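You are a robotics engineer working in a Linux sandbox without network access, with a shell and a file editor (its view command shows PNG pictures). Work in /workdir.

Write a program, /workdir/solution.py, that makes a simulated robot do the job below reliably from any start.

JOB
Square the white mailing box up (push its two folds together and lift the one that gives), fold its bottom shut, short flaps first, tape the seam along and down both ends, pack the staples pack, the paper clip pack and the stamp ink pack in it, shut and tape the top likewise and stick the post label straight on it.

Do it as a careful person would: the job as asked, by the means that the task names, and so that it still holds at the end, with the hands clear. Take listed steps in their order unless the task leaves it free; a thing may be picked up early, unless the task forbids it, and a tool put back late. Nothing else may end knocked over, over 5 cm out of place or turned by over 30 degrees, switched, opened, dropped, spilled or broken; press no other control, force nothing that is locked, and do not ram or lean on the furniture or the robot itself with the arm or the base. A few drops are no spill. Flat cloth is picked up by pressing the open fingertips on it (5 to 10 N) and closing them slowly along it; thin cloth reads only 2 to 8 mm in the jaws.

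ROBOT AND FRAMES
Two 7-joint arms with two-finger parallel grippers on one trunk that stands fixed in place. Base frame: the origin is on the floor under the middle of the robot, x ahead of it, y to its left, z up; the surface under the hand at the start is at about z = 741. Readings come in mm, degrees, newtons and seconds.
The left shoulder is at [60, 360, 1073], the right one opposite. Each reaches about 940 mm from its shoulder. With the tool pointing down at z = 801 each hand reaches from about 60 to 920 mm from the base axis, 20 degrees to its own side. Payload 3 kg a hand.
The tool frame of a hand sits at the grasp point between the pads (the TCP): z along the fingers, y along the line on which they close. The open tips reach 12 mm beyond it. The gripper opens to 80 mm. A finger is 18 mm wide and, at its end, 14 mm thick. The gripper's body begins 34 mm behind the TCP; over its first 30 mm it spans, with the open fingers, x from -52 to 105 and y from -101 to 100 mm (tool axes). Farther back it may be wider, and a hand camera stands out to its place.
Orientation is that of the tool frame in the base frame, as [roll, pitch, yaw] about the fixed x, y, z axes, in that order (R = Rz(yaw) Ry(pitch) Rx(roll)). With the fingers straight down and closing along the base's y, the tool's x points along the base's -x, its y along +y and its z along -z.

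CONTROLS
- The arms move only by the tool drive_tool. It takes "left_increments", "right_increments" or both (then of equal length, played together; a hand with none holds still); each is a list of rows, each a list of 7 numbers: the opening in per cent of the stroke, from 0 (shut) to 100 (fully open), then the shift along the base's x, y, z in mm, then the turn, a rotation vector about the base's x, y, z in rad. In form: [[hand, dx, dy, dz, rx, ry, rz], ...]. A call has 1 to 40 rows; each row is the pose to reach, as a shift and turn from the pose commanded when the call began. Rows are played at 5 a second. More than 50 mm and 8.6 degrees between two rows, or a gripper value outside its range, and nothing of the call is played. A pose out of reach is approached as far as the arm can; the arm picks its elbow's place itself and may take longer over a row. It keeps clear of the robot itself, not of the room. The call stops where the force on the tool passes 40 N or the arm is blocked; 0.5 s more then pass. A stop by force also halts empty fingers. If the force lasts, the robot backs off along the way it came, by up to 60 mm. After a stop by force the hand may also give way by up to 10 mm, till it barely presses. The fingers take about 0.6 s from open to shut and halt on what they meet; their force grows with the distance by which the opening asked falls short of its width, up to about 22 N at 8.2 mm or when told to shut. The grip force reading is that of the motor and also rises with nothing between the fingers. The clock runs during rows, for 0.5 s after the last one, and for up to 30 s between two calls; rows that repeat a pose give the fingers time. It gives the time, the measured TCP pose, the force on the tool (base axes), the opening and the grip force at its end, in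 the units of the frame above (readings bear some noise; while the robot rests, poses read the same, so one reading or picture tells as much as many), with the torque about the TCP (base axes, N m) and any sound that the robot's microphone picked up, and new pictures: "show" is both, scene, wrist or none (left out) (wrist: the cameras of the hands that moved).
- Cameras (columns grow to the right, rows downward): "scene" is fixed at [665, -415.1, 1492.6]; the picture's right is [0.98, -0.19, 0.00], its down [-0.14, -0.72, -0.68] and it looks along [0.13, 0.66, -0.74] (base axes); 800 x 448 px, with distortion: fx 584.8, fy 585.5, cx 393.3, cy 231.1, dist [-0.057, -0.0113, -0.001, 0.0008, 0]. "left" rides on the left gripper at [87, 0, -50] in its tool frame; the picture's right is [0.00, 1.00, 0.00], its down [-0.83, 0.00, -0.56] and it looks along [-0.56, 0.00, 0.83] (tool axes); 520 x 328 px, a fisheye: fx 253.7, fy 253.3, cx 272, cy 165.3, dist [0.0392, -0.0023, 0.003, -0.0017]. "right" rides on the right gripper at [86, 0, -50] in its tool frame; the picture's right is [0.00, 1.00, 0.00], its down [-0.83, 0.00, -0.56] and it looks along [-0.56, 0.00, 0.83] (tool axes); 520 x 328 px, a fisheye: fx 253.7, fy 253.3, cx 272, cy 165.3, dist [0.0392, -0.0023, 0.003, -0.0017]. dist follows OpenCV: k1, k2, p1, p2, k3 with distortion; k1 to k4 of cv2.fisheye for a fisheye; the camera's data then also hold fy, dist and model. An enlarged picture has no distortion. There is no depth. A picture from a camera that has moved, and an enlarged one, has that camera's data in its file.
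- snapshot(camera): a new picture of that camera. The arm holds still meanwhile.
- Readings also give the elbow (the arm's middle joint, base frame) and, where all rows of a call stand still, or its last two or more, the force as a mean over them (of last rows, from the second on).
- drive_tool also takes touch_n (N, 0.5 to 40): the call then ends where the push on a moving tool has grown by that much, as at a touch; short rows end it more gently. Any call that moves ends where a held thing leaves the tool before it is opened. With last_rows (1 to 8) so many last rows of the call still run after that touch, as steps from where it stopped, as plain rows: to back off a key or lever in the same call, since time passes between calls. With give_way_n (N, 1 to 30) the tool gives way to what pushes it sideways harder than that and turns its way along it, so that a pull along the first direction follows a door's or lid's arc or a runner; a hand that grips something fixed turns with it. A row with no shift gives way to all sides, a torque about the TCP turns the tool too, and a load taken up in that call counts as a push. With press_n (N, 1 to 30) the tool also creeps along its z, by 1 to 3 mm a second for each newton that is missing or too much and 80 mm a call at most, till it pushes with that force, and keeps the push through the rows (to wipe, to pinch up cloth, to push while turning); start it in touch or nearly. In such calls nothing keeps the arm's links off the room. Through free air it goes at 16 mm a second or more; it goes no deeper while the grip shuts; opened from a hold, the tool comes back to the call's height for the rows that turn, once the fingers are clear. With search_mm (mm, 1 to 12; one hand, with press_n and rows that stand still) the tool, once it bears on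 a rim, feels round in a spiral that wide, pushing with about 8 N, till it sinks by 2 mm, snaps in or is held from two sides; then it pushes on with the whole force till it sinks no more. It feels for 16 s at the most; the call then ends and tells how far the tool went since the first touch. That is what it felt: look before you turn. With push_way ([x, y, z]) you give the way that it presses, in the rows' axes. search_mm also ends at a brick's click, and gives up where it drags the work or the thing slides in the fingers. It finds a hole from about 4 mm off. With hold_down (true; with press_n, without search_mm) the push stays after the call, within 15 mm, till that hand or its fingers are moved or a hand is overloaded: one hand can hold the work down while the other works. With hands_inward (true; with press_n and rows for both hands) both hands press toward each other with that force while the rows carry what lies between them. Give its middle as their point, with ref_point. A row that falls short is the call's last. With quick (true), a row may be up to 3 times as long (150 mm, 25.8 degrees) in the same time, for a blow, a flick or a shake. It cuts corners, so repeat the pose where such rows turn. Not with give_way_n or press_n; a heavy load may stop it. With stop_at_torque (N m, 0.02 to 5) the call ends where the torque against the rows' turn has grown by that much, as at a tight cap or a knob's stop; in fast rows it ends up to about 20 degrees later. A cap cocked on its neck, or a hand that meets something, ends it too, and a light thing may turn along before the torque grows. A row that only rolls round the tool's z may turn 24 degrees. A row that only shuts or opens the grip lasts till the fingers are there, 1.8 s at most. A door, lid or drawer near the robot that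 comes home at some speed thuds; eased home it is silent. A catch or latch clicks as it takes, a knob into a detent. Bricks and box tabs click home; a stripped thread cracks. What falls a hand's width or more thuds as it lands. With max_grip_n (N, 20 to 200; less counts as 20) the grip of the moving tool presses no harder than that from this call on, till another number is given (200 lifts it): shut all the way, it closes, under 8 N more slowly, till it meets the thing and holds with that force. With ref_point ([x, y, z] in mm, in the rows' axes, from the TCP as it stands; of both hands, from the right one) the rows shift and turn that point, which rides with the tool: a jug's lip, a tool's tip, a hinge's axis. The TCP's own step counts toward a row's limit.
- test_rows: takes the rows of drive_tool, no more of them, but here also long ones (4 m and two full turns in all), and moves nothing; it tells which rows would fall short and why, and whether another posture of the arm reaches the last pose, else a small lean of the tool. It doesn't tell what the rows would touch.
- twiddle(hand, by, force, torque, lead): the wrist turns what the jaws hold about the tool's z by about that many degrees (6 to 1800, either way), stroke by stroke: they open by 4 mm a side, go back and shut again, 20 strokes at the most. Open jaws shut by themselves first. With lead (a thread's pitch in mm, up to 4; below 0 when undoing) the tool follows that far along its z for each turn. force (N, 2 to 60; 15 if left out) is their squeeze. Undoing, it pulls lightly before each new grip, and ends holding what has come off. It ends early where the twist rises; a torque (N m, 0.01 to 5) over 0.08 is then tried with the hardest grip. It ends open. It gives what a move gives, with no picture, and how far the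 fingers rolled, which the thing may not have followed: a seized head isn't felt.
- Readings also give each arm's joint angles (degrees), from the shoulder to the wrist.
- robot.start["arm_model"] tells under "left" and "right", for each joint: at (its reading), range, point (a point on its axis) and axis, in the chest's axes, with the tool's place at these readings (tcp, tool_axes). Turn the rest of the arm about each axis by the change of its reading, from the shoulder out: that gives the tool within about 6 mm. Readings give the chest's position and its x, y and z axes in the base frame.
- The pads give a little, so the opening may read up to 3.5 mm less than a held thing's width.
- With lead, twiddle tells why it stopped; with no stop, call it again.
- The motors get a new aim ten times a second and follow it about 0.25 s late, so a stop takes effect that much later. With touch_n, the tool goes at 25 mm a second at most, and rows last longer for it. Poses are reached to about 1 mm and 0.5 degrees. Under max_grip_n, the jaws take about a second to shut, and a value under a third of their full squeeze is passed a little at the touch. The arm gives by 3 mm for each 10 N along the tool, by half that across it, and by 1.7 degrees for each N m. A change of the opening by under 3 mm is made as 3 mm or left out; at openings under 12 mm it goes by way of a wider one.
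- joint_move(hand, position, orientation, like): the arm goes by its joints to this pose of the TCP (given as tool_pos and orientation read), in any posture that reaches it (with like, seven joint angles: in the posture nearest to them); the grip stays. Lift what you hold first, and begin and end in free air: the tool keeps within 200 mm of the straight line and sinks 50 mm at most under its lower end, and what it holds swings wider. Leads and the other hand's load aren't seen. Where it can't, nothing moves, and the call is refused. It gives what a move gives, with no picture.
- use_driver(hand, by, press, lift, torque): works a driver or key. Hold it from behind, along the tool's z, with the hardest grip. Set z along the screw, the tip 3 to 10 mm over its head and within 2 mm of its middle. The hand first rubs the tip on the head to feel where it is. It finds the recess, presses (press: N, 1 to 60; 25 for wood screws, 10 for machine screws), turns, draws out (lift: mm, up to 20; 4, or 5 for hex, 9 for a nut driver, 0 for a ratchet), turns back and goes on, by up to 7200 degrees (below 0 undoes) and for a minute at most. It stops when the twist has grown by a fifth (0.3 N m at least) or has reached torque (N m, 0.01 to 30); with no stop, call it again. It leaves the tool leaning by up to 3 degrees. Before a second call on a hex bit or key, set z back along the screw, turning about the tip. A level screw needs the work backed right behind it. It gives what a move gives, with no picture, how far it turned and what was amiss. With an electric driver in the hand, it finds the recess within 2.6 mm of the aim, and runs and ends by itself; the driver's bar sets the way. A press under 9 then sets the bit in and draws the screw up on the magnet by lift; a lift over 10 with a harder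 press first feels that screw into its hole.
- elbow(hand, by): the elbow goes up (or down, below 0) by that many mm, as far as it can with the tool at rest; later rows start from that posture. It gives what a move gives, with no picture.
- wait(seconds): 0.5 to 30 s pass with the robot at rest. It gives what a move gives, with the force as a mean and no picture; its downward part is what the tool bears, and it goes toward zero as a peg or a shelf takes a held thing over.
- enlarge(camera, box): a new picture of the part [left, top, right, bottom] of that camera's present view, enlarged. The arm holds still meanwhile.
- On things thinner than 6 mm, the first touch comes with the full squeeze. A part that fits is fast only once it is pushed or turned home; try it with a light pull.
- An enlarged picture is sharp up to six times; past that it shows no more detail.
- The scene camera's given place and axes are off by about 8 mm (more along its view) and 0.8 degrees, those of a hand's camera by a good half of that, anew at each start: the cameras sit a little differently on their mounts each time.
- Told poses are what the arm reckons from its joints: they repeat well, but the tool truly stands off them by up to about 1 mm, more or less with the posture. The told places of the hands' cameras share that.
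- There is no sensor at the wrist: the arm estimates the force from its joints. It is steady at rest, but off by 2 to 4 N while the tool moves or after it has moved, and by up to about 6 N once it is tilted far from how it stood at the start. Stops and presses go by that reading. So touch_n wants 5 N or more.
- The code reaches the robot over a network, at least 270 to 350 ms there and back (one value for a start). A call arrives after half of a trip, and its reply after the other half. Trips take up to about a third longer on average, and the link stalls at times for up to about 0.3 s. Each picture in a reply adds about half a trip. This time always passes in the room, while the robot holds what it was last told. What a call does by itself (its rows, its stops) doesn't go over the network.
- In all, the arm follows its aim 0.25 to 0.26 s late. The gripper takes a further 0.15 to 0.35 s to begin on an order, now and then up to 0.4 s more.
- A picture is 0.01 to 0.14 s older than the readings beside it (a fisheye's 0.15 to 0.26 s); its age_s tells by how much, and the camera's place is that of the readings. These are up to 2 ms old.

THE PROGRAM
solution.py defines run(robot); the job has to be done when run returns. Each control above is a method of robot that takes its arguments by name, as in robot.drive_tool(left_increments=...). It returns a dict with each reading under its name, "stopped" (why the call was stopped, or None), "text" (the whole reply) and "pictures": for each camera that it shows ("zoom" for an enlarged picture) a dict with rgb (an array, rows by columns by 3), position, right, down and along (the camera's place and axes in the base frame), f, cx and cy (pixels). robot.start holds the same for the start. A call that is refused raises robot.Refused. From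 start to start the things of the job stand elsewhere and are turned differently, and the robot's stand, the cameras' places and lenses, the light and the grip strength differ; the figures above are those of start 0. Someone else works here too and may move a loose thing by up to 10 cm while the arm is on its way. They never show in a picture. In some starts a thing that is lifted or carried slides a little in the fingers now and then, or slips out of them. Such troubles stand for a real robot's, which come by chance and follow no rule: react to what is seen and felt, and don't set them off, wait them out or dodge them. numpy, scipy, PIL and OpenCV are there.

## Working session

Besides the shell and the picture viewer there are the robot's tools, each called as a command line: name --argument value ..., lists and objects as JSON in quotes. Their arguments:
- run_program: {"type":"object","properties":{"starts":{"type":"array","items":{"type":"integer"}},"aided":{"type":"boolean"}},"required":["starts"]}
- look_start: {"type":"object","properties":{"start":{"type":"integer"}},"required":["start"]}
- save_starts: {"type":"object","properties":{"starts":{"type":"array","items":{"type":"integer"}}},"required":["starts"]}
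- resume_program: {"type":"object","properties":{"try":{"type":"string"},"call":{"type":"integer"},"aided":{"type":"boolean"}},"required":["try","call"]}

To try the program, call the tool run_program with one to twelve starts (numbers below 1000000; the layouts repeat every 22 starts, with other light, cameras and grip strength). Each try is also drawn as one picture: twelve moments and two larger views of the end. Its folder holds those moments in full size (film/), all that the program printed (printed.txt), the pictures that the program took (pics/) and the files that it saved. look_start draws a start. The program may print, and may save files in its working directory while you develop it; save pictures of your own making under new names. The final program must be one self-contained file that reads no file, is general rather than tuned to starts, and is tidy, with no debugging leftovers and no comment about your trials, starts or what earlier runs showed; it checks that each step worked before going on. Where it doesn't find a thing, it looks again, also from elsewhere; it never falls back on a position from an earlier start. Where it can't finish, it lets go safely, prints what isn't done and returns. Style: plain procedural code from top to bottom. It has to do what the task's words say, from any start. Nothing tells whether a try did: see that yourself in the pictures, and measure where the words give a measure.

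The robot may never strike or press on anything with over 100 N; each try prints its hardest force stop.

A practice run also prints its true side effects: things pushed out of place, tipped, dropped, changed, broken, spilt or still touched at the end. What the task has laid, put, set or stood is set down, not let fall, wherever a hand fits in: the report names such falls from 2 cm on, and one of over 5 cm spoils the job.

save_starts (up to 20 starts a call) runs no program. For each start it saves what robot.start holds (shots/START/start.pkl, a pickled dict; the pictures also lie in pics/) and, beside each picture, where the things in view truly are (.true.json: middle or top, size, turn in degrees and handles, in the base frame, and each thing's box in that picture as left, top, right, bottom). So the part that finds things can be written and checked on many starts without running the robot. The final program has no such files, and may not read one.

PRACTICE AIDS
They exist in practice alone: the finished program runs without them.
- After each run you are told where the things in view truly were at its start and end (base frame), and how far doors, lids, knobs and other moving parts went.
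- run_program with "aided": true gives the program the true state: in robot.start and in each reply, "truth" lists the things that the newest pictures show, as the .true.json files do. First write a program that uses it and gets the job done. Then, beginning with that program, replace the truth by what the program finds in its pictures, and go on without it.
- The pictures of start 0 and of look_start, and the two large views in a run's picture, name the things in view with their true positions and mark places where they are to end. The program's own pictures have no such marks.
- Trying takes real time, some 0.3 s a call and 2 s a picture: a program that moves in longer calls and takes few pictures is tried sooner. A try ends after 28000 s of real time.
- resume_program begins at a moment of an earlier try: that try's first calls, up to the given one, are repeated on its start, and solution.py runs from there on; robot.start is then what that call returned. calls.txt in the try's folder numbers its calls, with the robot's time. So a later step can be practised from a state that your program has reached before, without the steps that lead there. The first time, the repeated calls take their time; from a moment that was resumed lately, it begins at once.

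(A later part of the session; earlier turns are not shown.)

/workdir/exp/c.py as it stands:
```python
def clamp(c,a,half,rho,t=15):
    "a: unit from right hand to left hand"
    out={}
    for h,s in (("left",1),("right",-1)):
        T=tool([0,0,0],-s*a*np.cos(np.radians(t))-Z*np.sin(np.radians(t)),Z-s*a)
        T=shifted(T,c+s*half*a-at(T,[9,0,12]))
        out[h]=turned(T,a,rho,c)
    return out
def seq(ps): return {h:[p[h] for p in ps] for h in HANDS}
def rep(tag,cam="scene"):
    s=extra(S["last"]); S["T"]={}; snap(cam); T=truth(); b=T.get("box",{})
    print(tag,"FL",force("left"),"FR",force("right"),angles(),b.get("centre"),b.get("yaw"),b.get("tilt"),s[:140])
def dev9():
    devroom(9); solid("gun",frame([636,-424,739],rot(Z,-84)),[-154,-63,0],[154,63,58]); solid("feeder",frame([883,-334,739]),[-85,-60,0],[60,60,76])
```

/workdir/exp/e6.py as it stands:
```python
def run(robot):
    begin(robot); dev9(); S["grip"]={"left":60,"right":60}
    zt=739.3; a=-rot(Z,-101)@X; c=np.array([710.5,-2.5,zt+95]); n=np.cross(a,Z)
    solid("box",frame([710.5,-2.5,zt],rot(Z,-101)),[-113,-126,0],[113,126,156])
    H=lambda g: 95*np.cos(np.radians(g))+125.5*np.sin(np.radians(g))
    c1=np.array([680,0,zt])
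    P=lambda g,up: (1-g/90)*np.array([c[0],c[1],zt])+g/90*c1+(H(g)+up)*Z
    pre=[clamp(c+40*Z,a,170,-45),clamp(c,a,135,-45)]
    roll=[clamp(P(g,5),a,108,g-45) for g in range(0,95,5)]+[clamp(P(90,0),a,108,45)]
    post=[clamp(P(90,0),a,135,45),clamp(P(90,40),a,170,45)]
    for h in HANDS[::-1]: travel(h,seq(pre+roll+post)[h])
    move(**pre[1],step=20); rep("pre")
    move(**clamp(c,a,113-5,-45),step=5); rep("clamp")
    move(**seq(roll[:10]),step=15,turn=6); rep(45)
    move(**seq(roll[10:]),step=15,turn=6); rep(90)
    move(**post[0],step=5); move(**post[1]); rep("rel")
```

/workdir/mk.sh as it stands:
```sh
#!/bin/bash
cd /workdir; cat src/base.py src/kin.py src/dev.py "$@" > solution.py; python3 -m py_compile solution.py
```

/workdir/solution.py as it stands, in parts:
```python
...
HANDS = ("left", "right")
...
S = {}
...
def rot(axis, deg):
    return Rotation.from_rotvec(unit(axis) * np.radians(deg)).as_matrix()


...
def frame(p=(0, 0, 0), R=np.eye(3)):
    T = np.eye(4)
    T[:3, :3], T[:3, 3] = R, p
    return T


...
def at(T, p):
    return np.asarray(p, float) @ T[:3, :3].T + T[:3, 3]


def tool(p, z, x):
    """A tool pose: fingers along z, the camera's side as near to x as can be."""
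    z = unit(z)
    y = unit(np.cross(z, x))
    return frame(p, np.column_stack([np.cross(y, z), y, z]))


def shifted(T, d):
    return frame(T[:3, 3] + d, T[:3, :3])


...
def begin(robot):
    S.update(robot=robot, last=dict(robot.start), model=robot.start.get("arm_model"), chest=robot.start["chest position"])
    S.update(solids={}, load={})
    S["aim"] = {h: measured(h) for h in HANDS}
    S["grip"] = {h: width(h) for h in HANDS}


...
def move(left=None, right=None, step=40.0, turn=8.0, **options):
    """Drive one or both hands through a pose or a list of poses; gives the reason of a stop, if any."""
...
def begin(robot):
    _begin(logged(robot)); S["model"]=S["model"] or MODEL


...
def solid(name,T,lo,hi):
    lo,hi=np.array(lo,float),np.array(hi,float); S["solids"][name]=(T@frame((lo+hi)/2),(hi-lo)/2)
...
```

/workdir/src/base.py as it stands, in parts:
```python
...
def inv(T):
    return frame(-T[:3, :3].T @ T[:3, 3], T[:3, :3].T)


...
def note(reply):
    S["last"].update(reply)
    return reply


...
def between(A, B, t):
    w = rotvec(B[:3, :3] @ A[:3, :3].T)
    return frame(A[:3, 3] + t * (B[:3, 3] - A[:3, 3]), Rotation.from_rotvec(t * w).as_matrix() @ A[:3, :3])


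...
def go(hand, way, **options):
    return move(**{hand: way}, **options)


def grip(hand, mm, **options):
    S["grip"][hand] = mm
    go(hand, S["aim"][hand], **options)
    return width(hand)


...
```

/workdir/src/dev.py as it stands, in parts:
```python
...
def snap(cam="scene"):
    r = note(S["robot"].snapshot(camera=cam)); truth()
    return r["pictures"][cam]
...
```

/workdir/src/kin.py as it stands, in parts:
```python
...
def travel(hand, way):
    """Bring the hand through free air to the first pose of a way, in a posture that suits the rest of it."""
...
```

resume_program --try "018_start9" --call 24 --aided true

```text
start 9: the program ran to its end; ended at 92 s after 19 calls; force stops 0; side effects: none; picture: runs/028_start9/film.png
truly, at the start (base frame, mm): white mailing box middle [712.0, 3.0, 740.0], turned -101.0 degrees; staples pack middle [779.0, 320.0, 764.0], turned -85.0 degrees; white mailing box inside top [669.0, 11.0, 817.0], turned -101.0 degrees; paper clip pack middle [869.0, 321.0, 762.0], turned -95.0 degrees; stamp ink pack middle [826.0, 226.0, 765.0], turned -1.0 degrees; post label middle [850.0, -333.0, 814.0], turned -92.0 degrees; white mailing box back bottom flap middle [597.0, -127.0, 750.0], turned to 0.0 degrees (shut 90.0, open 0.0); white mailing box back wall middle [684.0, -144.0, 750.0], turned to 178.0 degrees (shut 90.0, open 0.0); red tape gun middle [636.0, -424.0, 768.0], turned -84.0 degrees; white mailing box back top flap middle [771.0, -161.0, 750.0], turned to 0.0 degrees (shut 90.0, open 0.0); white mailing box left bottom flap middle [636.0, 54.0, 747.0], turned to 0.0 degrees (shut 90.0, open 0.0); white mailing box front bottom flap middle [625.0, 20.0, 740.0], turned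 to 0.0 degrees (shut 90.0, open 0.0); label feeder middle [883.0, -334.0, 776.0], turned -92.0 degrees; white mailing box left wall middle [719.0, 37.0, 747.0], turned to 2.0 degrees (shut 90.0, open 0.0); order board middle [825.0, 281.0, 743.0], turned -89.0 degrees
truly, at the end (base frame, mm): white mailing box middle [588.0, 18.0, 865.0], turned -101.0 degrees; staples pack middle [779.0, 320.0, 764.0], turned -85.0 degrees; white mailing box inside top [664.0, 4.0, 910.0], turned -101.0 degrees; paper clip pack middle [869.0, 321.0, 762.0], turned -95.0 degrees; stamp ink pack middle [826.0, 226.0, 765.0], turned -1.0 degrees; post label middle [850.0, -333.0, 814.0], turned -92.0 degrees; white mailing box left wall middle [685.0, 113.0, 865.0], turned to 89.7 degrees (shut 90.0, open 0.0); white mailing box right wall middle [643.0, -106.0, 865.0], turned to 89.7 degrees (shut 90.0, open 0.0); white mailing box left bottom flap middle [685.0, 113.0, 950.0], turned to 0.0 degrees (shut 90.0, open 0.0); white mailing box right bottom flap middle [642.0, -106.0, 950.0], turned to -0.0 degrees (shut 90.0, open 0.0); white mailing box left top flap middle [685.0, 113.0, 780.0], turned to 0.0 degrees (shut 90.0, open 0.0); white mailing box right top flap middle [642.0, -106.0, 780.0], turned to -0.0 degrees (shut 90.0, open 0.0); white mailing box back wall middle [739.0, -11.0, 865.0], turned to 90.3 degrees (shut 90.0, open 0.0); white mailing box back bottom flap middle [739.0, -11.0, 954.0], turned to 0.0 degrees (shut 90.0, open 0.0); white mailing box front bottom flap middle [588.0, 18.0, 954.0], turned to 0.0 degrees (shut 90.0, open 0.0); order board middle [825.0, 281.0, 743.0], turned -89.0 degrees
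truly, parts that move: white mailing box back bottom flap turns from 90 (shut) to 0 (open) degrees: 0 at the start, 0 to 0 on the way, 0 at the end; white mailing box back wall turns from 90 (shut) to 0 (open) degrees: 178 at the start, 90.3 to 178 on the way, 90.3 at the end; white mailing box back top flap turns from 90 (shut) to 0 (open) degrees: 0 at the start, 0 to 0.7 on the way, 0.3 at the end; white mailing box left bottom flap turns from 90 (shut) to 0 (open) degrees: 0 at the start, 0 to 0 on the way, 0 at the end; white mailing box front bottom flap turns from 90 (shut) to 0 (open) degrees: 0 at the start, 0 to 0 on the way, 0 at the end; white mailing box left wall turns from 90 (shut) to 0 (open) degrees: 2 at the start, 2 to 89.7 on the way, 89.7 at the end; white mailing box right wall turns from 90 (shut) to 0 (open) degrees: 87.7 at the start, 87.7 to 89.7 on the way, 89.7 at the end; white mailing box right top flap turns from 90 (shut) to 0 (open) degrees: -0 at the start, -0 to -0 on the way, -0 at the end
travel right [-31.1  43.2  36.6 114.4  91.5  50.7 -20.3] room 28
   jm [ 1.6  0.1 -1.6  0.1  0.4 -0.2 -0.3] t62 
   jm [ 1.8 -0.1 -2.  -0.1  0.1  0.2 -0.1] t64 
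   jm [ 0.5 -0.1 -0.5 -0.1  0.5  0.4 -0.1] t67 
travel left [ 10.2  55.4 -15.5  82.1  92.2  90.9  -2.3] room 28
   jm [-0.3 -0.   0.3  0.  -0.2  0.   0.1] t70 
   jm [ 0.3  0.  -0.4 -0.   0.4  0.2  0.2] t72 
   jm [-2.3 -0.6  3.2  0.2 -2.  -1.7 -0.2] t75 
pre FL [1.6 0.9 2.4] FR [-0.6  2.5  5.3] babof=0 fbof=0 lbof=0 rbof=-0 batf=0 ltf=0 rtf=-0 baw=92.3 lw=87.7 rw=87.7 None None None 
clamp FL [ 3.2 11.4  0.9] FR [-1.9 -8.6  3.6] babof=0 fbof=0 lbof=0 rbof=-0 batf=0 ltf=0 rtf=-0 baw=90.3 lw=89.7 rw=89.7 None None None 
45 FL [ 3.3 10.7 -1.1] FR [-0.5 -9.1  2.2] babof=0 lbof=0 rbof=-0 batf=0 ftf=0 ltf=0 rtf=-0 baw=90.8 lw=89.3 rw=89.2 [631.0, 12.0, 834.0] -100.0 45 
90 FL [ 2.8 10.4  1.7] FR [-1.  -8.5  7. ] babof=0 lbof=0 rbof=-0 batf=0.7 ftf=0 ltf=0 rtf=-0 baw=90.5 lw=89.5 rw=89.5 [589.0, 19.0, 866.0] -101.0 90 
rel FL [ 1.3  0.3 -0.4] FR [1.2 1.5 2.4] babof=0 fbof=0 lbof=0 rbof=-0 ltf=0 rtf=-0 baw=90.3 lw=89.7 rw=89.7 [588.0, 18.0, 865.0] -101.0 90
```

```bash
cd /workdir && tail -1 runs/028_start9/calls.txt
cat > exp/e9.py <<'E'
def run(robot):
    begin(robot); dev9(); S["grip"]={"left":30,"right":30}
    zt=739.3; a=-rot(Z,-101)@X; c=np.array([663.7,3.5,865.]); n=np.cross(a,Z)
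    solid("box",frame(c,rot(Z,-101)),[-113,-79,-126],[113,79,126])
    def P(phi,r,t,pre=0):
        out={}
        for h,s in (("left",1),("right",-1)):
            o=s*a; f=np.radians(phi)
            T=tool([0,0,0],-o*np.cos(np.radians(t))-Z*np.sin(np.radians(t)),Z-o)
            p=c+111.5*o+47*Z+r*(-o*np.sin(f)+Z*np.cos(f))+(1.5-pre)*(o*np.cos(f)+Z*np.sin(f))
            out[h]=shifted(T,p-at(T,[-9,0,12]))
        return out
    way=[P(0,45,20,-40),P(0,45,20,-10)]+[P(f,45-f/8,20,f/30) for f in range(15,91,15)]
    for h in HANDS: travel(h,seq(way+[P(135,19,50)])[h])
    move(**seq(way[1:5]),step=6); rep(45)
    move(**seq(way[5:]),step=6); rep(90)
    back=[P(70,36,20),P(50,40,20),P(25,45,20)]
    move(**seq(back),step=8); rep("rel")
    move(**seq(way[4:]+[P(110,30,25,4)]),step=6); rep(110)
    move(**seq([P(90,34,20)]+back),step=8); rep("rel")
    move(**seq(way[4:]+[P(110,30,25,4),P(122,24,37,5)]),step=6); rep(122)
    move(**seq([P(135,18,50,6)]),step=6); rep(135)
    move(**seq([P(110,30,25),P(90,34,20)]+back),step=8); rep("rel")
E
./mk.sh exp/c.py exp/e9.py; sed -i 's/^            print("   jm".*$//' solution.py src/kin.py
```

```text
43 91.8 s snapshot
```

resume_program --try "028_start9" --call 43 --aided true

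```text
start 9: the program ran to its end; ended at 126 s after 20 calls; force stops 0; side effects: none; picture: runs/029_start9/film.png
truly, at the start (base frame, mm): white mailing box middle [712.0, 3.0, 740.0], turned -101.0 degrees; staples pack middle [779.0, 320.0, 764.0], turned -85.0 degrees; white mailing box inside top [669.0, 11.0, 817.0], turned -101.0 degrees; paper clip pack middle [869.0, 321.0, 762.0], turned -95.0 degrees; stamp ink pack middle [826.0, 226.0, 765.0], turned -1.0 degrees; post label middle [850.0, -333.0, 814.0], turned -92.0 degrees; white mailing box back bottom flap middle [597.0, -127.0, 750.0], turned to 0.0 degrees (shut 90.0, open 0.0); white mailing box back wall middle [684.0, -144.0, 750.0], turned to 178.0 degrees (shut 90.0, open 0.0); red tape gun middle [636.0, -424.0, 768.0], turned -84.0 degrees; white mailing box back top flap middle [771.0, -161.0, 750.0], turned to 0.0 degrees (shut 90.0, open 0.0); white mailing box left bottom flap middle [636.0, 54.0, 747.0], turned to 0.0 degrees (shut 90.0, open 0.0); white mailing box front bottom flap middle [625.0, 20.0, 740.0], turned to 0.0 degrees (shut 90.0, open 0.0); label feeder middle [883.0, -334.0, 776.0], turned -92.0 degrees; white mailing box left wall middle [719.0, 37.0, 747.0], turned to 2.0 degrees (shut 90.0, open 0.0); order board middle [825.0, 281.0, 743.0], turned -89.0 degrees
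truly, at the end (base frame, mm): white mailing box middle [588.0, 17.0, 865.0], turned -101.0 degrees; staples pack middle [779.0, 320.0, 764.0], turned -85.0 degrees; white mailing box inside top [664.0, 3.0, 910.0], turned -101.0 degrees; paper clip pack middle [869.0, 321.0, 762.0], turned -95.0 degrees; stamp ink pack middle [826.0, 226.0, 765.0], turned -1.0 degrees; post label middle [850.0, -333.0, 814.0], turned -92.0 degrees; white mailing box right bottom flap middle [650.0, -71.0, 921.0], turned to 75.7 degrees (shut 90.0, open 0.0); white mailing box left bottom flap middle [677.0, 76.0, 922.0], turned to 75.4 degrees (shut 90.0, open 0.0); white mailing box right wall middle [643.0, -107.0, 865.0], turned to 89.5 degrees (shut 90.0, open 0.0); white mailing box left wall middle [684.0, 113.0, 865.0], turned to 89.5 degrees (shut 90.0, open 0.0); white mailing box front bottom flap middle [588.0, 17.0, 954.0], turned to 0.0 degrees (shut 90.0, open 0.0); white mailing box back bottom flap middle [739.0, -12.0, 954.0], turned to 0.0 degrees (shut 90.0, open 0.0); white mailing box back wall middle [739.0, -12.0, 865.0], turned to 90.5 degrees (shut 90.0, open 0.0); white mailing box right top flap middle [643.0, -107.0, 780.0], turned to -0.0 degrees (shut 90.0, open 0.0); white mailing box left top flap middle [684.0, 113.0, 780.0], turned to 0.0 degrees (shut 90.0, open 0.0); white mailing box back top flap middle [739.0, -12.0, 776.0], turned to 0.3 degrees (shut 90.0, open 0.0)
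truly, parts that move: white mailing box back bottom flap turns from 90 (shut) to 0 (open) degrees: 0 at the start, 0 to 0 on the way, 0 at the end; white mailing box back wall turns from 90 (shut) to 0 (open) degrees: 178 at the start, 90.3 to 178 on the way, 90.5 at the end; white mailing box back top flap turns from 90 (shut) to 0 (open) degrees: 0 at the start, -0.1 to 0.7 on the way, 0.3 at the end; white mailing box left bottom flap turns from 90 (shut) to 0 (open) degrees: 0 at the start, 0 to 138.3 on the way, 75.4 at the end; white mailing box front bottom flap turns from 90 (shut) to 0 (open) degrees: 0 at the start, 0 to 0 on the way, 0 at the end; white mailing box left wall turns from 90 (shut) to 0 (open) degrees: 2 at the start, 2 to 89.7 on the way, 89.5 at the end; white mailing box right wall turns from 90 (shut) to 0 (open) degrees: 87.7 at the start, 87.7 to 89.7 on the way, 89.5 at the end; white mailing box right top flap turns from 90 (shut) to 0 (open) degrees: -0 at the start, -0 to -0 on the way, -0 at the end
travel left [ 2.3 36.6 -1.3 93.2 69.2 84.9 49.3] room 29
travel right [-18.8  20.2  26.4 122.6  84.2  57.   42.6] room 28
45 FL [0.6 4.3 5.9] FR [ 0.9 -2.3  8.4] babof=0 fbof=0 lbof=44.3 rbof=44.9 batf=0.2 ltf=0 rtf=-0 baw=90.3 lw=89.7 rw=89.7 [588.0, 18.0, 865.0] -101.0 90 
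90 FL [ 1.1 -0.2  6.3] FR [0.8 2.  8.4] babof=0 fbof=0 lbof=91 rbof=92.1 batf=-0.1 ltf=0 rtf=-0 baw=90.3 lw=89.7 rw=89.7 [588.0, 18.0, 865.0] -101.0 90 
rel FL [ 1.6  0.9 -0.7] FR [1.3 2.7 1.9] babof=0 fbof=0 lbof=46.9 rbof=47.5 batf=-0.1 ltf=0 rtf=-0 baw=90.4 lw=89.6 rw=89.6 [588.0, 18.0, 865.0] -101.0 90 
110 FL [ 0.8 -1.7  7.8] FR [2.1 3.2 7.8] babof=0 fbof=0 lbof=112.3 rbof=112.2 batf=0 ltf=0 rtf=-0 baw=90.5 lw=89.5 rw=89.5 [588.0, 18.0, 865.0] -101.0 90 
rel FL [ 0.2  0.5 -1. ] FR [0.2 2.2 3.4] babof=0 fbof=0 lbof=59 rbof=59.1 batf=0 ltf=0 rtf=-0 baw=90.5 lw=89.5 rw=89.5 [588.0, 18.0, 865.0] -101.0 90 
122 FL [ 0.2 -2.8  5.2] FR [2.6 7.6 8.6] babof=0 fbof=0 lbof=124.7 rbof=125 ftf=0.3 ltf=0 rtf=-0 baw=90.5 lw=89.5 rw=89.5 [588.0, 18.0, 865.0] -101.0 90 
135 FL [-1.4 -7.7  3.6] FR [2.2 9.2 6.2] babof=0 fbof=0 lbof=138.3 rbof=138.9 ftf=0.5 ltf=0 rtf=-0 baw=90.4 lw=89.5 rw=89.5 [588.0, 17.0, 865.0] -101.0 90 
rel FL [ 1.1 -0.8 -0.4] FR [0.7 1.5 1.7] babof=0 fbof=0 lbof=75.4 rbof=75.7 batf=0.3 ltf=0 rtf=-0 baw=90.5 lw=89.5 rw=89.5 [588.0, 17.0, 865.0] -101.0 90
```

```bash
cd /workdir && tail -1 runs/029_start9/calls.txt
cat >> exp/c.py <<'E'
def flap(c,a,half,hz,phi,r,t,pre=0):
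    out={}
    for h,s in (("left",1),("right",-1)):
        o=s*a; f=np.radians(phi)
        T=tool([0,0,0],-o*np.cos(np.radians(t))-Z*np.sin(np.radians(t)),Z-o)
        p=c+half*o+hz*Z+r*(-o*np.sin(f)+Z*np.cos(f))+(1.5-pre)*(o*np.cos(f)+Z*np.sin(f))
        out[h]=shifted(T,p-at(T,[-9,0,12]))
    return out
E
cat > exp/e10.py <<'E'
def run(robot):
    begin(robot); dev9(); S["grip"]={"left":30,"right":30}
    zt=739.3; a=-rot(Z,-101)@X; c=np.array([663.7,3.,865.]); n=np.cross(a,Z)
    solid("box",frame(c,rot(Z,-101)),[-113,-79,-126],[113,79,126])
    move(left=shifted(S["aim"]["left"],120*a+30*Z),right=shifted(S["aim"]["right"],-60*a+30*Z))
    B0=frame(c,rot(Z,79)); c1=np.array([655,-13,865.]); B1=frame(c1)
    G=tool([0,-77,110],-Z,-X)
    way=[shifted(B0@G,60*Z)]+[between(B0,B1,t)@G for t in np.linspace(0,1,10)]
    travel("right",way); go("right",way[1],step=15); print(grip("right",0)); go("right",way[2:],step=20,turn=6); grip("right",30); go("right",shifted(way[-1],60*Z)); rep("yaw")
    solid("box",B1,[-113,-79,-126],[113,79,126])
    P=lambda *k: flap(c1,Y,77,50.5,*k)
    S["grip"]={"left":70,"right":70}
    way=[P(0,50,28,-40),P(0,50,28,-10)]+[P(f,50-f/9,28,f/30) for f in range(15,91,15)]
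    for h in HANDS[::-1]: travel(h,seq(way)[h])
    for i in (2,3,4,5): move(**seq(way[i-1:i+1]),step=6); rep(i*15-15)
    move(**seq(way[5:]),step=6); rep(90)
    move(**seq([P(70,42,28),P(50,45,28),P(20,50,28),P(20,50,28,-60)]),step=8); rep("rel")
E
./mk.sh exp/c.py exp/e10.py
```

```text
63 125.9 s snapshot
```

resume_program --try "029_start9" --call 63 --aided true

```text
start 9: the program ran to its end; ended at 174 s after 29 calls; force stops 4, the hardest at 50 N; side effects: ct box back bottom is still touched; ct box front bottom is still touched; picture: runs/030_start9/film.png
truly, at the start (base frame, mm): white mailing box middle [712.0, 3.0, 740.0], turned -101.0 degrees; staples pack middle [779.0, 320.0, 764.0], turned -85.0 degrees; white mailing box inside top [669.0, 11.0, 817.0], turned -101.0 degrees; paper clip pack middle [869.0, 321.0, 762.0], turned -95.0 degrees; stamp ink pack middle [826.0, 226.0, 765.0], turned -1.0 degrees; post label middle [850.0, -333.0, 814.0], turned -92.0 degrees; white mailing box back bottom flap middle [597.0, -127.0, 750.0], turned to 0.0 degrees (shut 90.0, open 0.0); white mailing box back wall middle [684.0, -144.0, 750.0], turned to 178.0 degrees (shut 90.0, open 0.0); red tape gun middle [636.0, -424.0, 768.0], turned -84.0 degrees; white mailing box back top flap middle [771.0, -161.0, 750.0], turned to 0.0 degrees (shut 90.0, open 0.0); white mailing box left bottom flap middle [636.0, 54.0, 747.0], turned to 0.0 degrees (shut 90.0, open 0.0); white mailing box front bottom flap middle [625.0, 20.0, 740.0], turned to 0.0 degrees (shut 90.0, open 0.0); label feeder middle [883.0, -334.0, 776.0], turned -92.0 degrees; white mailing box left wall middle [719.0, 37.0, 747.0], turned to 2.0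 degrees (shut 90.0, open 0.0); order board middle [825.0, 281.0, 743.0], turned -89.0 degrees
truly, at the end (base frame, mm): white mailing box middle [655.0, 63.0, 865.0], turned -180.0 degrees; staples pack middle [779.0, 320.0, 764.0], turned -85.0 degrees; white mailing box inside top [655.0, -13.0, 910.0], turned -180.0 degrees; paper clip pack middle [869.0, 321.0, 762.0], turned -95.0 degrees; stamp ink pack middle [826.0, 226.0, 765.0], turned -1.0 degrees; post label middle [850.0, -333.0, 814.0], turned -92.0 degrees; white mailing box back bottom flap middle [656.0, -84.0, 953.0], turned to 10.3 degrees (shut 90.0, open 0.0); white mailing box front bottom flap middle [655.0, 56.0, 953.0], turned to 10.4 degrees (shut 90.0, open 0.0); white mailing box back wall middle [656.0, -90.0, 865.0], turned to 90.1 degrees (shut 90.0, open 0.0); white mailing box left bottom flap middle [730.0, -13.0, 922.0], turned to 75.4 degrees (shut 90.0, open 0.0); white mailing box right bottom flap middle [581.0, -14.0, 921.0], turned to 75.6 degrees (shut 90.0, open 0.0); white mailing box left wall middle [767.0, -13.0, 865.0], turned to 89.9 degrees (shut 90.0, open 0.0); white mailing box right wall middle [544.0, -14.0, 865.0], turned to 89.9 degrees (shut 90.0, open 0.0); white mailing box back top flap middle [656.0, -90.0, 776.0], turned to 0.5 degrees (shut 90.0, open 0.0); white mailing box front top flap middle [655.0, 63.0, 776.0], turned to 0.2 degrees (shut 90.0, open 0.0); white mailing box left top flap middle [767.0, -13.0, 780.0], turned to 0.0 degrees (shut 90.0, open 0.0)
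truly, parts that move: white mailing box back bottom flap turns from 90 (shut) to 0 (open) degrees: 0 at the start, 0 to 12.1 on the way, 10.3 at the end; white mailing box back wall turns from 90 (shut) to 0 (open) degrees: 178 at the start, 90.1 to 178 on the way, 90.1 at the end; white mailing box back top flap turns from 90 (shut) to 0 (open) degrees: 0 at the start, -0.1 to 0.5 on the way, 0.5 at the end; white mailing box left bottom flap turns from 90 (shut) to 0 (open) degrees: 0 at the start, 0 to 138.3 on the way, 75.4 at the end; white mailing box front bottom flap turns from 90 (shut) to 0 (open) degrees: 0 at the start, 0 to 12.2 on the way, 10.4 at the end; white mailing box left wall turns from 90 (shut) to 0 (open) degrees: 2 at the start, 2 to 89.9 on the way, 89.9 at the end; white mailing box right wall turns from 90 (shut) to 0 (open) degrees: 89.7 at the start, 88.9 to 89.9 on the way, 89.9 at the end; white mailing box right bottom flap turns from 90 (shut) to 0 (open) degrees: -0 at the start, -0 to 138.9 on the way, 75.6 at the end
travel right [ 24.9  45.3   4.1  56.1  -2.9  78.7 -50.7] room 29
3.4
yaw FL [1.6 0.3 0.1] FR [0.2 0.8 0.8] babof=0 fbof=0 lbof=75.3 rbof=75.5 batf=0.1 ftf=0.4 baw=91.1 lw=88.9 rw=88.9 [657.0, 64.0, 865.0] 180.0 90 
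travel right [ 11.1  22.6  -4.5 111.5  74.7  67.4  50.8] room 30
travel left [  8.1  23.1   1.9 110.9  74.4  63.7  52.1] room 30
15 FL [ 1.6 16.5  3.8] FR [  0.4 -12.3   5.3] babof=11.4 fbof=11.4 lbof=75.7 rbof=75.7 batf=0.3 ftf=0.3 ltf=0 baw=90.1 lw=89.9 rw=89.9 [655.0, 64.0, 865.0] 180.0 90 
30 FL [ 1.1 33.5  8.8] FR [  0.6 -31.   10.7] babof=12.1 fbof=12.2 lbof=76.2 rbof=76.3 batf=0.3 ftf=0.3 ltf=0 baw=90.1 lw=89.9 rw=89.9 [655.0, 64.0, 865.0] 180.0 90 
45 FL [2.  5.2 1.4] FR [-0.8 -2.5  5.1] babof=11 fbof=10.9 lbof=75.7 rbof=75.7 batf=0.4 ftf=0.2 ltf=0 baw=90.1 lw=89.9 rw=89.9 [655.0, 64.0, 865.0] 180.0 90 stopped in row 4 (left hand): the force on the tool passed its limit at 45 N (the readings are from after the stop); the commanded pose is n
60 FL [0.8 5.5 2. ] FR [ 0.2 -2.5  3.7] babof=10.8 fbof=10.7 lbof=75.5 rbof=75.6 batf=0.4 ftf=0.3 ltf=0 baw=90.1 lw=89.9 rw=89.9 [655.0, 64.0, 865.0] 180.0 90 stopped in row 6 (left hand): the force on the tool passed its limit at 48 N (the readings are from after the stop); the commanded pose is n
90 FL [1.3 5.5 1.9] FR [ 0.4 -4.   4. ] babof=10.6 fbof=10.6 lbof=75.4 rbof=75.6 batf=0.4 ftf=0.2 ltf=0 baw=90.1 lw=89.9 rw=89.9 [655.0, 63.0, 865.0] -180.0 90 stopped in row 6 (left hand): the force on the tool passed its limit at 45 N (the readings are from after the stop); the commanded pose is n
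rel FL [1.4 5.4 2.5] FR [ 1.3 -3.8  4.3] babof=10.3 fbof=10.4 lbof=75.4 rbof=75.6 batf=0.5 ftf=0.2 ltf=0 baw=90.1 lw=89.9 rw=89.9 [655.0, 63.0, 865.0] -180.0 90 stopped in row 5 (left hand): the force on the tool passed its limit at 50 N (the readings are from after the stop); the commanded pose is n
```

```bash
cd /workdir
cat > exp/e9.py <<'E'
def run(robot):
    begin(robot); dev9(); S["grip"]={"left":80,"right":80}
    zt=739.3; a=-rot(Z,-101)@X; c=np.array([663.7,3.5,865.]); n=np.cross(a,Z)
    solid("box",frame(c,rot(Z,-101)),[-113,-79,-126],[113,79,126])
    move(left=shifted(S["aim"]["left"],40*a),right=shifted(S["aim"]["right"],-40*a))
    def P(d,hh,t=15):
        out={}
        for h,s in (("left",1),("right",-1)):
            o=s*a
            T=tool([0,0,0],-o*np.sin(np.radians(t))-Z*np.cos(np.radians(t)),-n)
            out[h]=shifted(T,c+(111.5-d)*o+(47+hh)*Z-at(T,[0,-40*s,12]))
        return out
    pol=lambda f,r: (r*np.sin(np.radians(f)),r*np.cos(np.radians(f)))
    way=[P(-50,60),P(-25,48),P(0,42),P(15,28),P(24,10),P(26,-5),P(26,-18),P(20,-28)]
    for h in HANDS: travel(h,seq(way)[h])
    move(**seq(way[1:4]),step=6); rep(45)
    move(**seq(way[4:6]),step=6); rep(90)
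    back=[P(24,-24),P(28,-5),P(26,20)]
    for f,hold in ((152,0),(152,15),(162,0),(170,0)):
        move(**seq(way[5:]+[P(*pol(f,35),t=15 if f<165 else 10)]),step=5); rep(f)
        if hold: note(robot.wait(seconds=hold))
        move(**seq(back),step=8); rep("rel")
E
./mk.sh exp/c.py exp/e9.py
```

```text
(no output)
```

resume_program --try "028_start9" --call 43 --aided true

```text
start 9: the program ran to its end; ended at 160 s after 30 calls; force stops 0; side effects: none; picture: runs/031_start9/film.png
truly, at the start (base frame, mm): white mailing box middle [712.0, 3.0, 740.0], turned -101.0 degrees; staples pack middle [779.0, 320.0, 764.0], turned -85.0 degrees; white mailing box inside top [669.0, 11.0, 817.0], turned -101.0 degrees; paper clip pack middle [869.0, 321.0, 762.0], turned -95.0 degrees; stamp ink pack middle [826.0, 226.0, 765.0], turned -1.0 degrees; post label middle [850.0, -333.0, 814.0], turned -92.0 degrees; white mailing box back bottom flap middle [597.0, -127.0, 750.0], turned to 0.0 degrees (shut 90.0, open 0.0); white mailing box back wall middle [684.0, -144.0, 750.0], turned to 178.0 degrees (shut 90.0, open 0.0); red tape gun middle [636.0, -424.0, 768.0], turned -84.0 degrees; white mailing box back top flap middle [771.0, -161.0, 750.0], turned to 0.0 degrees (shut 90.0, open 0.0); white mailing box left bottom flap middle [636.0, 54.0, 747.0], turned to 0.0 degrees (shut 90.0, open 0.0); white mailing box front bottom flap middle [625.0, 20.0, 740.0], turned to 0.0 degrees (shut 90.0, open 0.0); label feeder middle [883.0, -334.0, 776.0], turned -92.0 degrees; white mailing box left wall middle [719.0, 37.0, 747.0], turned to 2.0 degrees (shut 90.0, open 0.0); order board middle [825.0, 281.0, 743.0], turned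 -89.0 degrees
truly, at the end (base frame, mm): white mailing box middle [587.0, 18.0, 865.0], turned -100.0 degrees; staples pack middle [779.0, 320.0, 764.0], turned -85.0 degrees; white mailing box inside top [663.0, 5.0, 910.0], turned -100.0 degrees; paper clip pack middle [869.0, 321.0, 762.0], turned -95.0 degrees; post label middle [850.0, -333.0, 814.0], turned -92.0 degrees; white mailing box right bottom flap middle [650.0, -69.0, 906.0], turned to 98.5 degrees (shut 90.0, open 0.0); white mailing box left bottom flap middle [675.0, 77.0, 906.0], turned to 98.9 degrees (shut 90.0, open 0.0); white mailing box right wall middle [643.0, -107.0, 865.0], turned to 88.8 degrees (shut 90.0, open 0.0); white mailing box left wall middle [682.0, 114.0, 865.0], turned to 88.8 degrees (shut 90.0, open 0.0); white mailing box back bottom flap middle [738.0, -11.0, 954.0], turned to 0.0 degrees (shut 90.0, open 0.0); white mailing box front bottom flap middle [587.0, 18.0, 954.0], turned to 0.0 degrees (shut 90.0, open 0.0); white mailing box right top flap middle [643.0, -106.0, 780.0], turned to -0.0 degrees (shut 90.0, open 0.0); white mailing box left top flap middle [682.0, 114.0, 780.0], turned to 0.0 degrees (shut 90.0, open 0.0); white mailing box back wall middle [738.0, -11.0, 865.0], turned to 91.2 degrees (shut 90.0, open 0.0); white mailing box back top flap middle [738.0, -11.0, 776.0], turned to 0.4 degrees (shut 90.0, open 0.0); white mailing box front top flap middle [588.0, 18.0, 776.0], turned to 0.8 degrees (shut 90.0, open 0.0)
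truly, parts that move: white mailing box back bottom flap turns from 90 (shut) to 0 (open) degrees: 0 at the start, 0 to 0 on the way, 0 at the end; white mailing box back wall turns from 90 (shut) to 0 (open) degrees: 178 at the start, 90.3 to 178 on the way, 91.2 at the end; white mailing box back top flap turns from 90 (shut) to 0 (open) degrees: 0 at the start, 0 to 0.7 on the way, 0.4 at the end; white mailing box left bottom flap turns from 90 (shut) to 0 (open) degrees: 0 at the start, 0 to 169.2 on the way, 98.9 at the end; white mailing box front bottom flap turns from 90 (shut) to 0 (open) degrees: 0 at the start, 0 to 0 on the way, 0 at the end; white mailing box left wall turns from 90 (shut) to 0 (open) degrees: 2 at the start, 2 to 89.7 on the way, 88.8 at the end; white mailing box right wall turns from 90 (shut) to 0 (open) degrees: 89.7 at the start, 88.8 to 89.7 on the way, 88.8 at the end; white mailing box right bottom flap turns from 90 (shut) to 0 (open) degrees: -0 at the start, -0 to 168.2 on the way, 98.5 at the end
travel left [-18.7  29.3  33.7  99.2  -0.9  55.7   1. ] room 17
travel right [-60.9  52.3  83.2 118.8 -49.   55.1  55.8] room 34
45 FL [2.1 2.2 7.9] FR [ 0.4 -0.5  7.8] babof=0 fbof=0 lbof=41.8 rbof=41.4 batf=0.7 ftf=0.1 ltf=0 rtf=-0 baw=90.3 lw=89.7 rw=89.7 [589.0, 18.0, 865.0] -101.0 90 
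90 FL [ 1.  -2.6  7.2] FR [-0.4  2.1  7.7] babof=0 fbof=0 lbof=96 rbof=96.5 ftf=0.3 ltf=0 rtf=-0 baw=90.3 lw=89.7 rw=89.7 [589.0, 18.0, 865.0] -101.0 90 
152 FL [-0.1 -2.5  5.7] FR [0.9 4.  7.3] babof=0 fbof=0 lbof=148.3 rbof=149.7 ftf=0.2 ltf=0 rtf=-0 baw=90.3 lw=89.7 rw=89.7 [589.0, 18.0, 865.0] -101.0 90 
rel FL [ 0.   2.2 -0.7] FR [-0.4  1.3  0.7] babof=0 fbof=0 lbof=80.3 rbof=80.7 ftf=0.4 ltf=0 rtf=-0 baw=90.5 lw=89.5 rw=89.5 [589.0, 19.0, 865.0] -101.0 90 
152 FL [ 0.7 -2.6  4.3] FR [0.1 3.1 4.1] babof=0 fbof=0 lbof=150.1 rbof=150.6 batf=0.4 ltf=0 rtf=-0 baw=90.6 lw=89.4 rw=89.4 [588.0, 19.0, 865.0] -101.0 90 
rel FL [ 0.8  1.  -1.1] FR [-0.3  1.  -0.1] babof=0 fbof=0 lbof=91.8 rbof=91.8 batf=0.5 ltf=0 rtf=-0 baw=90.7 lw=89.3 rw=89.3 [588.0, 18.0, 865.0] -101.0 90 
162 FL [-0.6 -4.4  4.5] FR [0.6 3.  4. ] babof=0 fbof=0 lbof=160.8 rbof=160.4 batf=0.3 ltf=0 rtf=-0 baw=90.7 lw=89.3 rw=89.3 [588.0, 18.0, 865.0] -101.0 90 
rel FL [ 0.8  0.3 -0.8] FR [-0.2  1.1  1.5] babof=0 fbof=0 lbof=94.9 rbof=94.7 batf=0.3 ltf=0 rtf=-0 baw=91 lw=89 rw=89 [587.0, 18.0, 865.0] -100.0 90 
170 FL [ 1.3 -3.9  1.2] FR [-0.1  3.4  3.2] babof=0 fbof=0 lbof=169.2 rbof=168.2 batf=0.4 ltf=0 rtf=-0 baw=91.2 lw=88.8 rw=88.8 [587.0, 18.0, 865.0] -100.0 90 
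rel FL [ 0.7  0.4 -0.6] FR [0.2 0.8 0.5] babof=0 fbof=0 lbof=98.9 rbof=98.5 batf=0.4 ltf=0 rtf=-0 baw=91.2 lw=88.8 rw=88.8 [587.0, 18.0, 865.0] -100.0 90
```

```bash
cd /workdir && tail -1 runs/031_start9/calls.txt
python3 - <<'E'
s=open('/workdir/exp/e10.py').read()
s=s.replace('S["grip"]={"left":30,"right":30}','S["grip"]={"left":80,"right":80}').replace('[663.7,3.,865.]','[662.6,3.5,865.]').replace('-101','-100').replace('rot(Z,79)','rot(Z,79.3)')
s=s.replace('''move(left=shifted(S["aim"]["left"],120*a+30*Z),right=shifted(S["aim"]["right"],-60*a+30*Z))''','''move(left=shifted(S["aim"]["left"],90*Z),right=shifted(S["aim"]["right"],90*Z)); S["grip"]["right"]=30; go("right",S["aim"]["right"]); travel("left",tool([600,280,1000],-Z,-Y))''')
s=s.replace('for i in (2,3,4,5): move(**seq(way[i-1:i+1]),step=6); rep(i*15-15)','move(**seq(way[1:5]),step=6); rep(45)').replace('''rep(90)
''','''rep(90); note(robot.wait(seconds=30))
''')
open('/workdir/exp/e10.py','w').write(s)
E
./mk.sh exp/c.py exp/e10.py
```

```text
73 159.9 s snapshot
```

resume_program --try "031_start9" --call 73 --aided true

```text
start 9: the program ran to its end; ended at 248 s after 30 calls; force stops 0; side effects: none; picture: runs/032_start9/film.png
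truly, at the start (base frame, mm): white mailing box middle [712.0, 3.0, 740.0], turned -101.0 degrees; staples pack middle [779.0, 320.0, 764.0], turned -85.0 degrees; white mailing box inside top [669.0, 11.0, 817.0], turned -101.0 degrees; paper clip pack middle [869.0, 321.0, 762.0], turned -95.0 degrees; stamp ink pack middle [826.0, 226.0, 765.0], turned -1.0 degrees; post label middle [850.0, -333.0, 814.0], turned -92.0 degrees; white mailing box back bottom flap middle [597.0, -127.0, 750.0], turned to 0.0 degrees (shut 90.0, open 0.0); white mailing box back wall middle [684.0, -144.0, 750.0], turned to 178.0 degrees (shut 90.0, open 0.0); red tape gun middle [636.0, -424.0, 768.0], turned -84.0 degrees; white mailing box back top flap middle [771.0, -161.0, 750.0], turned to 0.0 degrees (shut 90.0, open 0.0); white mailing box left bottom flap middle [636.0, 54.0, 747.0], turned to 0.0 degrees (shut 90.0, open 0.0); white mailing box front bottom flap middle [625.0, 20.0, 740.0], turned to 0.0 degrees (shut 90.0, open 0.0); label feeder middle [883.0, -334.0, 776.0], turned -92.0 degrees; white mailing box left wall middle [719.0, 37.0, 747.0], turned to 2.0 degrees (shut 90.0, open 0.0); order board middle [825.0, 281.0, 743.0], turned -89.0 degrees
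truly, at the end (base frame, mm): white mailing box middle [661.0, 64.0, 865.0], turned -180.0 degrees; staples pack middle [779.0, 320.0, 764.0], turned -85.0 degrees; white mailing box inside top [661.0, -13.0, 910.0], turned -180.0 degrees; paper clip pack middle [869.0, 321.0, 762.0], turned -95.0 degrees; stamp ink pack middle [826.0, 226.0, 765.0], turned -1.0 degrees; post label middle [850.0, -333.0, 814.0], turned -92.0 degrees; white mailing box front bottom flap middle [661.0, 33.0, 939.0], turned to 53.4 degrees (shut 90.0, open 0.0); white mailing box back bottom flap middle [654.0, -59.0, 939.0], turned to 53.4 degrees (shut 90.0, open 0.0); white mailing box back wall middle [654.0, -90.0, 865.0], turned to 92.6 degrees (shut 90.0, open 0.0); white mailing box right bottom flap middle [584.0, -14.0, 906.0], turned to 98.3 degrees (shut 90.0, open 0.0); white mailing box left bottom flap middle [732.0, -11.0, 906.0], turned to 98.7 degrees (shut 90.0, open 0.0); white mailing box right wall middle [546.0, -13.0, 865.0], turned to 87.4 degrees (shut 90.0, open 0.0); white mailing box left wall middle [770.0, -13.0, 865.0], turned to 87.4 degrees (shut 90.0, open 0.0); white mailing box back top flap middle [654.0, -90.0, 776.0], turned to -0.1 degrees (shut 90.0, open 0.0); white mailing box right top flap middle [546.0, -13.0, 780.0], turned to -0.0 degrees (shut 90.0, open 0.0); white mailing box left top flap middle [770.0, -13.0, 780.0], turned to 0.0 degrees (shut 90.0, open 0.0)
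truly, parts that move: white mailing box back bottom flap turns from 90 (shut) to 0 (open) degrees: 0 at the start, -0.1 to 90.5 on the way, 53.4 at the end; white mailing box back wall turns from 90 (shut) to 0 (open) degrees: 178 at the start, 90.3 to 178 on the way, 92.6 at the end; white mailing box back top flap turns from 90 (shut) to 0 (open) degrees: 0 at the start, -0.2 to 0.7 on the way, -0.1 at the end; white mailing box left bottom flap turns from 90 (shut) to 0 (open) degrees: 0 at the start, 0 to 169.2 on the way, 98.7 at the end; white mailing box front bottom flap turns from 90 (shut) to 0 (open) degrees: 0 at the start, 0 to 90.5 on the way, 53.4 at the end; white mailing box left wall turns from 90 (shut) to 0 (open) degrees: 2 at the start, 2 to 89.7 on the way, 87.4 at the end; white mailing box right wall turns from 90 (shut) to 0 (open) degrees: 89.7 at the start, 87.4 to 89.7 on the way, 87.4 at the end; white mailing box right bottom flap turns from 90 (shut) to 0 (open) degrees: -0 at the start, -0 to 168.2 on the way, 98.3 at the end
travel left [-92.7 -33.2  94.4 122.   38.4  61.4  71.8] room 47
travel right [  9.4  49.2  33.2  55.6 -24.8  81.1 -42.7] room 29
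3.4
yaw FL [ 0.1 -0.3  0.4] FR [-0.1  0.6 -0.3] babof=-0.1 fbof=0 lbof=98.7 rbof=98.3 batf=-0 ltf=0 rtf=-0 baw=92.6 lw=87.4 rw=87.4 [661.0, 62.0, 865.0] 180.0 90 
travel right [-45.2  38.8  60.6 114.6  43.4  43.7  64.3] room 32
travel left [ -5.8  23.9  17.6 111.3  69.6  59.1  53.4] room 30
45 FL [2.1 4.2 9.1] FR [ 1.6 -1.8 12.3] babof=43.8 fbof=42.2 lbof=98.7 rbof=98.3 batf=0 ltf=0 rtf=-0 baw=92.6 lw=87.4 rw=87.4 None None None 
90 FL [1.3 1.  8.7] FR [ 2.3  1.7 12.7] babof=90.5 fbof=90.3 lbof=98.7 rbof=98.3 batf=-0.2 ltf=0 rtf=-0 baw=92.6 lw=87.4 rw=87.4 None None None 
rel FL [ 0.4 -0.9  0.7] FR [0.8 4.  3.2] babof=53.4 fbof=53.4 lbof=98.7 rbof=98.3 batf=-0.1 ltf=0 rtf=-0 baw=92.6 lw=87.4 rw=87.4 [661.0, 64.0, 865.0] -180.0 90
```

```bash
cd /workdir && tail -1 runs/032_start9/calls.txt
cat >> exp/c.py <<'E'
HG=tool([-182,33,0],-Z,-X)
GUNBALLS=np.array([(0,0,0,32),(-40,15,0,38),(-106,60,0,60),(-230,33,0,20),(-280,33,0,20)],float)
def carry(): S["load"]["right"]=np.c_[at(inv(HG),GUNBALLS[:,:3]),GUNBALLS[:,3]]
def gun(B,x,z,tilt):
    u=-Z*np.cos(np.radians(tilt))+X*np.sin(np.radians(tilt))
    return B@frame([x,0,z],np.column_stack([u,np.cross(-Y,u),-Y]))@HG
E
cat > exp/e11.py <<'E'
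def run(robot):
    begin(robot); dev9(); S["grip"]={"left":60,"right":45}
    B=frame([658,-13,917.])
    solid("box",B,[-113,-79,-178],[113,79,45])
    move(left=shifted(S["aim"]["left"],40*Z),right=shifted(S["aim"]["right"],40*Z))
    G=frame([636,-424,768],rot(Z,-84))@frame([141.5,-50.5,0])
    travel("right",[shifted(G@HG,100*Z),G@HG]); go("right",G@HG,step=20); print(grip("right",0)); del S["solids"]["gun"]; carry()
    go("right",shifted(G@HG,150*Z),step=20)
    L=lambda h,t=10: B@tool([-50,0,h+13.4],rot(Y,-t)@-Z,-X)
    travel("left",[L(80),L(0)]); go("left",L(45),step=15); go("left",L(-14),step=6); rep("hold")
    way=[gun(B,160,-55,0),gun(B,125,-55,0),gun(B,125,12,0),gun(B,0,12,20),gun(B,-125,12,55),gun(B,-125,-55,55)]
    travel("right",way); rep("ready"); snap("left"); snap("right")
E
./mk.sh exp/c.py exp/e11.py
```

```text
103 248.1 s snapshot
```

resume_program --try "032_start9" --call 103 --aided true

```text
start 9: the program crashed; ended at 287 s after 19 calls; force stops 0; side effects: ct box back bottom is still touched; ct box front bottom is still touched; ct gun is still touched; picture: runs/033_start9/film.png
truly, at the start (base frame, mm): white mailing box middle [712.0, 3.0, 740.0], turned -101.0 degrees; staples pack middle [779.0, 320.0, 764.0], turned -85.0 degrees; white mailing box inside top [669.0, 11.0, 817.0], turned -101.0 degrees; paper clip pack middle [869.0, 321.0, 762.0], turned -95.0 degrees; stamp ink pack middle [826.0, 226.0, 765.0], turned -1.0 degrees; post label middle [850.0, -333.0, 814.0], turned -92.0 degrees; white mailing box back bottom flap middle [597.0, -127.0, 750.0], turned to 0.0 degrees (shut 90.0, open 0.0); white mailing box back wall middle [684.0, -144.0, 750.0], turned to 178.0 degrees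 (shut 90.0, open 0.0); red tape gun middle [636.0, -424.0, 768.0], turned -84.0 degrees; white mailing box back top flap middle [771.0, -161.0, 750.0], turned to 0.0 degrees (shut 90.0, open 0.0); white mailing box left bottom flap middle [636.0, 54.0, 747.0], turned to 0.0 degrees (shut 90.0, open 0.0); white mailing box front bottom flap middle [625.0, 20.0, 740.0], turned to 0.0 degrees (shut 90.0, open 0.0); label feeder middle [883.0, -334.0, 776.0], turned -92.0 degrees; white mailing box left wall middle [719.0, 37.0, 747.0], turned to 2.0 degrees (shut 90.0, open 0.0); order board middle [825.0, 281.0, 743.0], turned -89.0 degrees
truly, at the end (base frame, mm): white mailing box middle [661.0, 62.0, 865.0], turned -180.0 degrees; staples pack middle [779.0, 320.0, 764.0], turned -85.0 degrees; white mailing box inside top [661.0, -14.0, 910.0], turned -180.0 degrees; paper clip pack middle [869.0, 321.0, 762.0], turned -95.0 degrees; stamp ink pack middle [826.0, 226.0, 765.0], turned -1.0 degrees; post label middle [850.0, -333.0, 814.0], turned -92.0 degrees; white mailing box right bottom flap middle [584.0, -16.0, 906.0], turned to 98.3 degrees (shut 90.0, open 0.0); white mailing box back bottom flap middle [654.0, -53.0, 915.0], turned to 90.5 degrees (shut 90.0, open 0.0); white mailing box front bottom flap middle [661.0, 24.0, 915.0], turned to 90.5 degrees (shut 90.0, open 0.0); red tape gun middle [309.0, -419.0, 1947.0], turned -23.0 degrees; white mailing box right wall middle [546.0, -15.0, 865.0], turned to 87.4 degrees (shut 90.0, open 0.0); white mailing box back wall middle [654.0, -91.0, 865.0], turned to 92.6 degrees (shut 90.0, open 0.0); white mailing box left bottom flap middle [732.0, -13.0, 906.0], turned to 98.7 degrees (shut 90.0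, open 0.0); white mailing box right top flap middle [546.0, -14.0, 780.0], turned to -0.0 degrees (shut 90.0, open 0.0); white mailing box left wall middle [770.0, -15.0, 865.0], turned to 87.4 degrees (shut 90.0, open 0.0); white mailing box back top flap middle [654.0, -90.0, 776.0], turned to 1.2 degrees (shut 90.0, open 0.0)
truly, parts that move: white mailing box back bottom flap turns from 90 (shut) to 0 (open) degrees: 0 at the start, -0.1 to 90.5 on the way, 90.5 at the end; white mailing box back wall turns from 90 (shut) to 0 (open) degrees: 178 at the start, 91.2 to 178 on the way, 92.6 at the end; white mailing box back top flap turns from 90 (shut) to 0 (open) degrees: 0 at the start, -0.2 to 1.2 on the way, 1.2 at the end; white mailing box left bottom flap turns from 90 (shut) to 0 (open) degrees: 0 at the start, 0 to 98.9 on the way, 98.7 at the end; white mailing box front bottom flap turns from 90 (shut) to 0 (open) degrees: 0 at the start, 0 to 90.5 on the way, 90.5 at the end; white mailing box left wall turns from 90 (shut) to 0 (open) degrees: 2 at the start, 2 to 88.8 on the way, 87.4 at the end; white mailing box right bottom flap turns from 90 (shut) to 0 (open) degrees: 98.5 at the start, 98.3 to 98.5 on the way, 98.3 at the end; white mailing box right wall turns from 90 (shut) to 0 (open) degrees: 88.8 at the start, 87.4 to 88.8 on the way, 87.4 at the end
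travel right [ -6.7  19.1   4.  126.4  -2.3  34.5  83. ] room 35
22.1
travel left [ 23.1  19.4  13.5 104.3 -13.5  49.3  43.7] room 39
hold FL [-3.5  2.3 24.9] FR [ 0.1  0.5 -3.4] babof=90.5 fbof=90.5 lbof=98.7 rbof=98.3 batf=1 rtf=-0 baw=92.6 lw=87.4 rw=87.4 [661.0, 63.0, 865.0] -180.0 90 
travel right [ 28.2  83.  -64.5  34.4 154.4  92.8  81.8] room 7
Traceback (most recent call last):
  File "solution.py", line 389, in run
    travel("right",way); rep("ready"); snap("left"); snap("right")
    ~~~~~~^^^^^^^^^^^^^
  File "solution.py", line 283, in travel
    note(S["robot"].joint_move(hand=hand, position=T[:3, 3].tolist(), like=q.tolist(),
         ~~~~~~~~~~~~~~~~~~~~~^^^^^^^^^^^^^^^^^^^^^^^^^^^^^^^^^^^^^^^^^^^^^^^^^^^^^^^^
Refused: it found no way there; nothing moved
```

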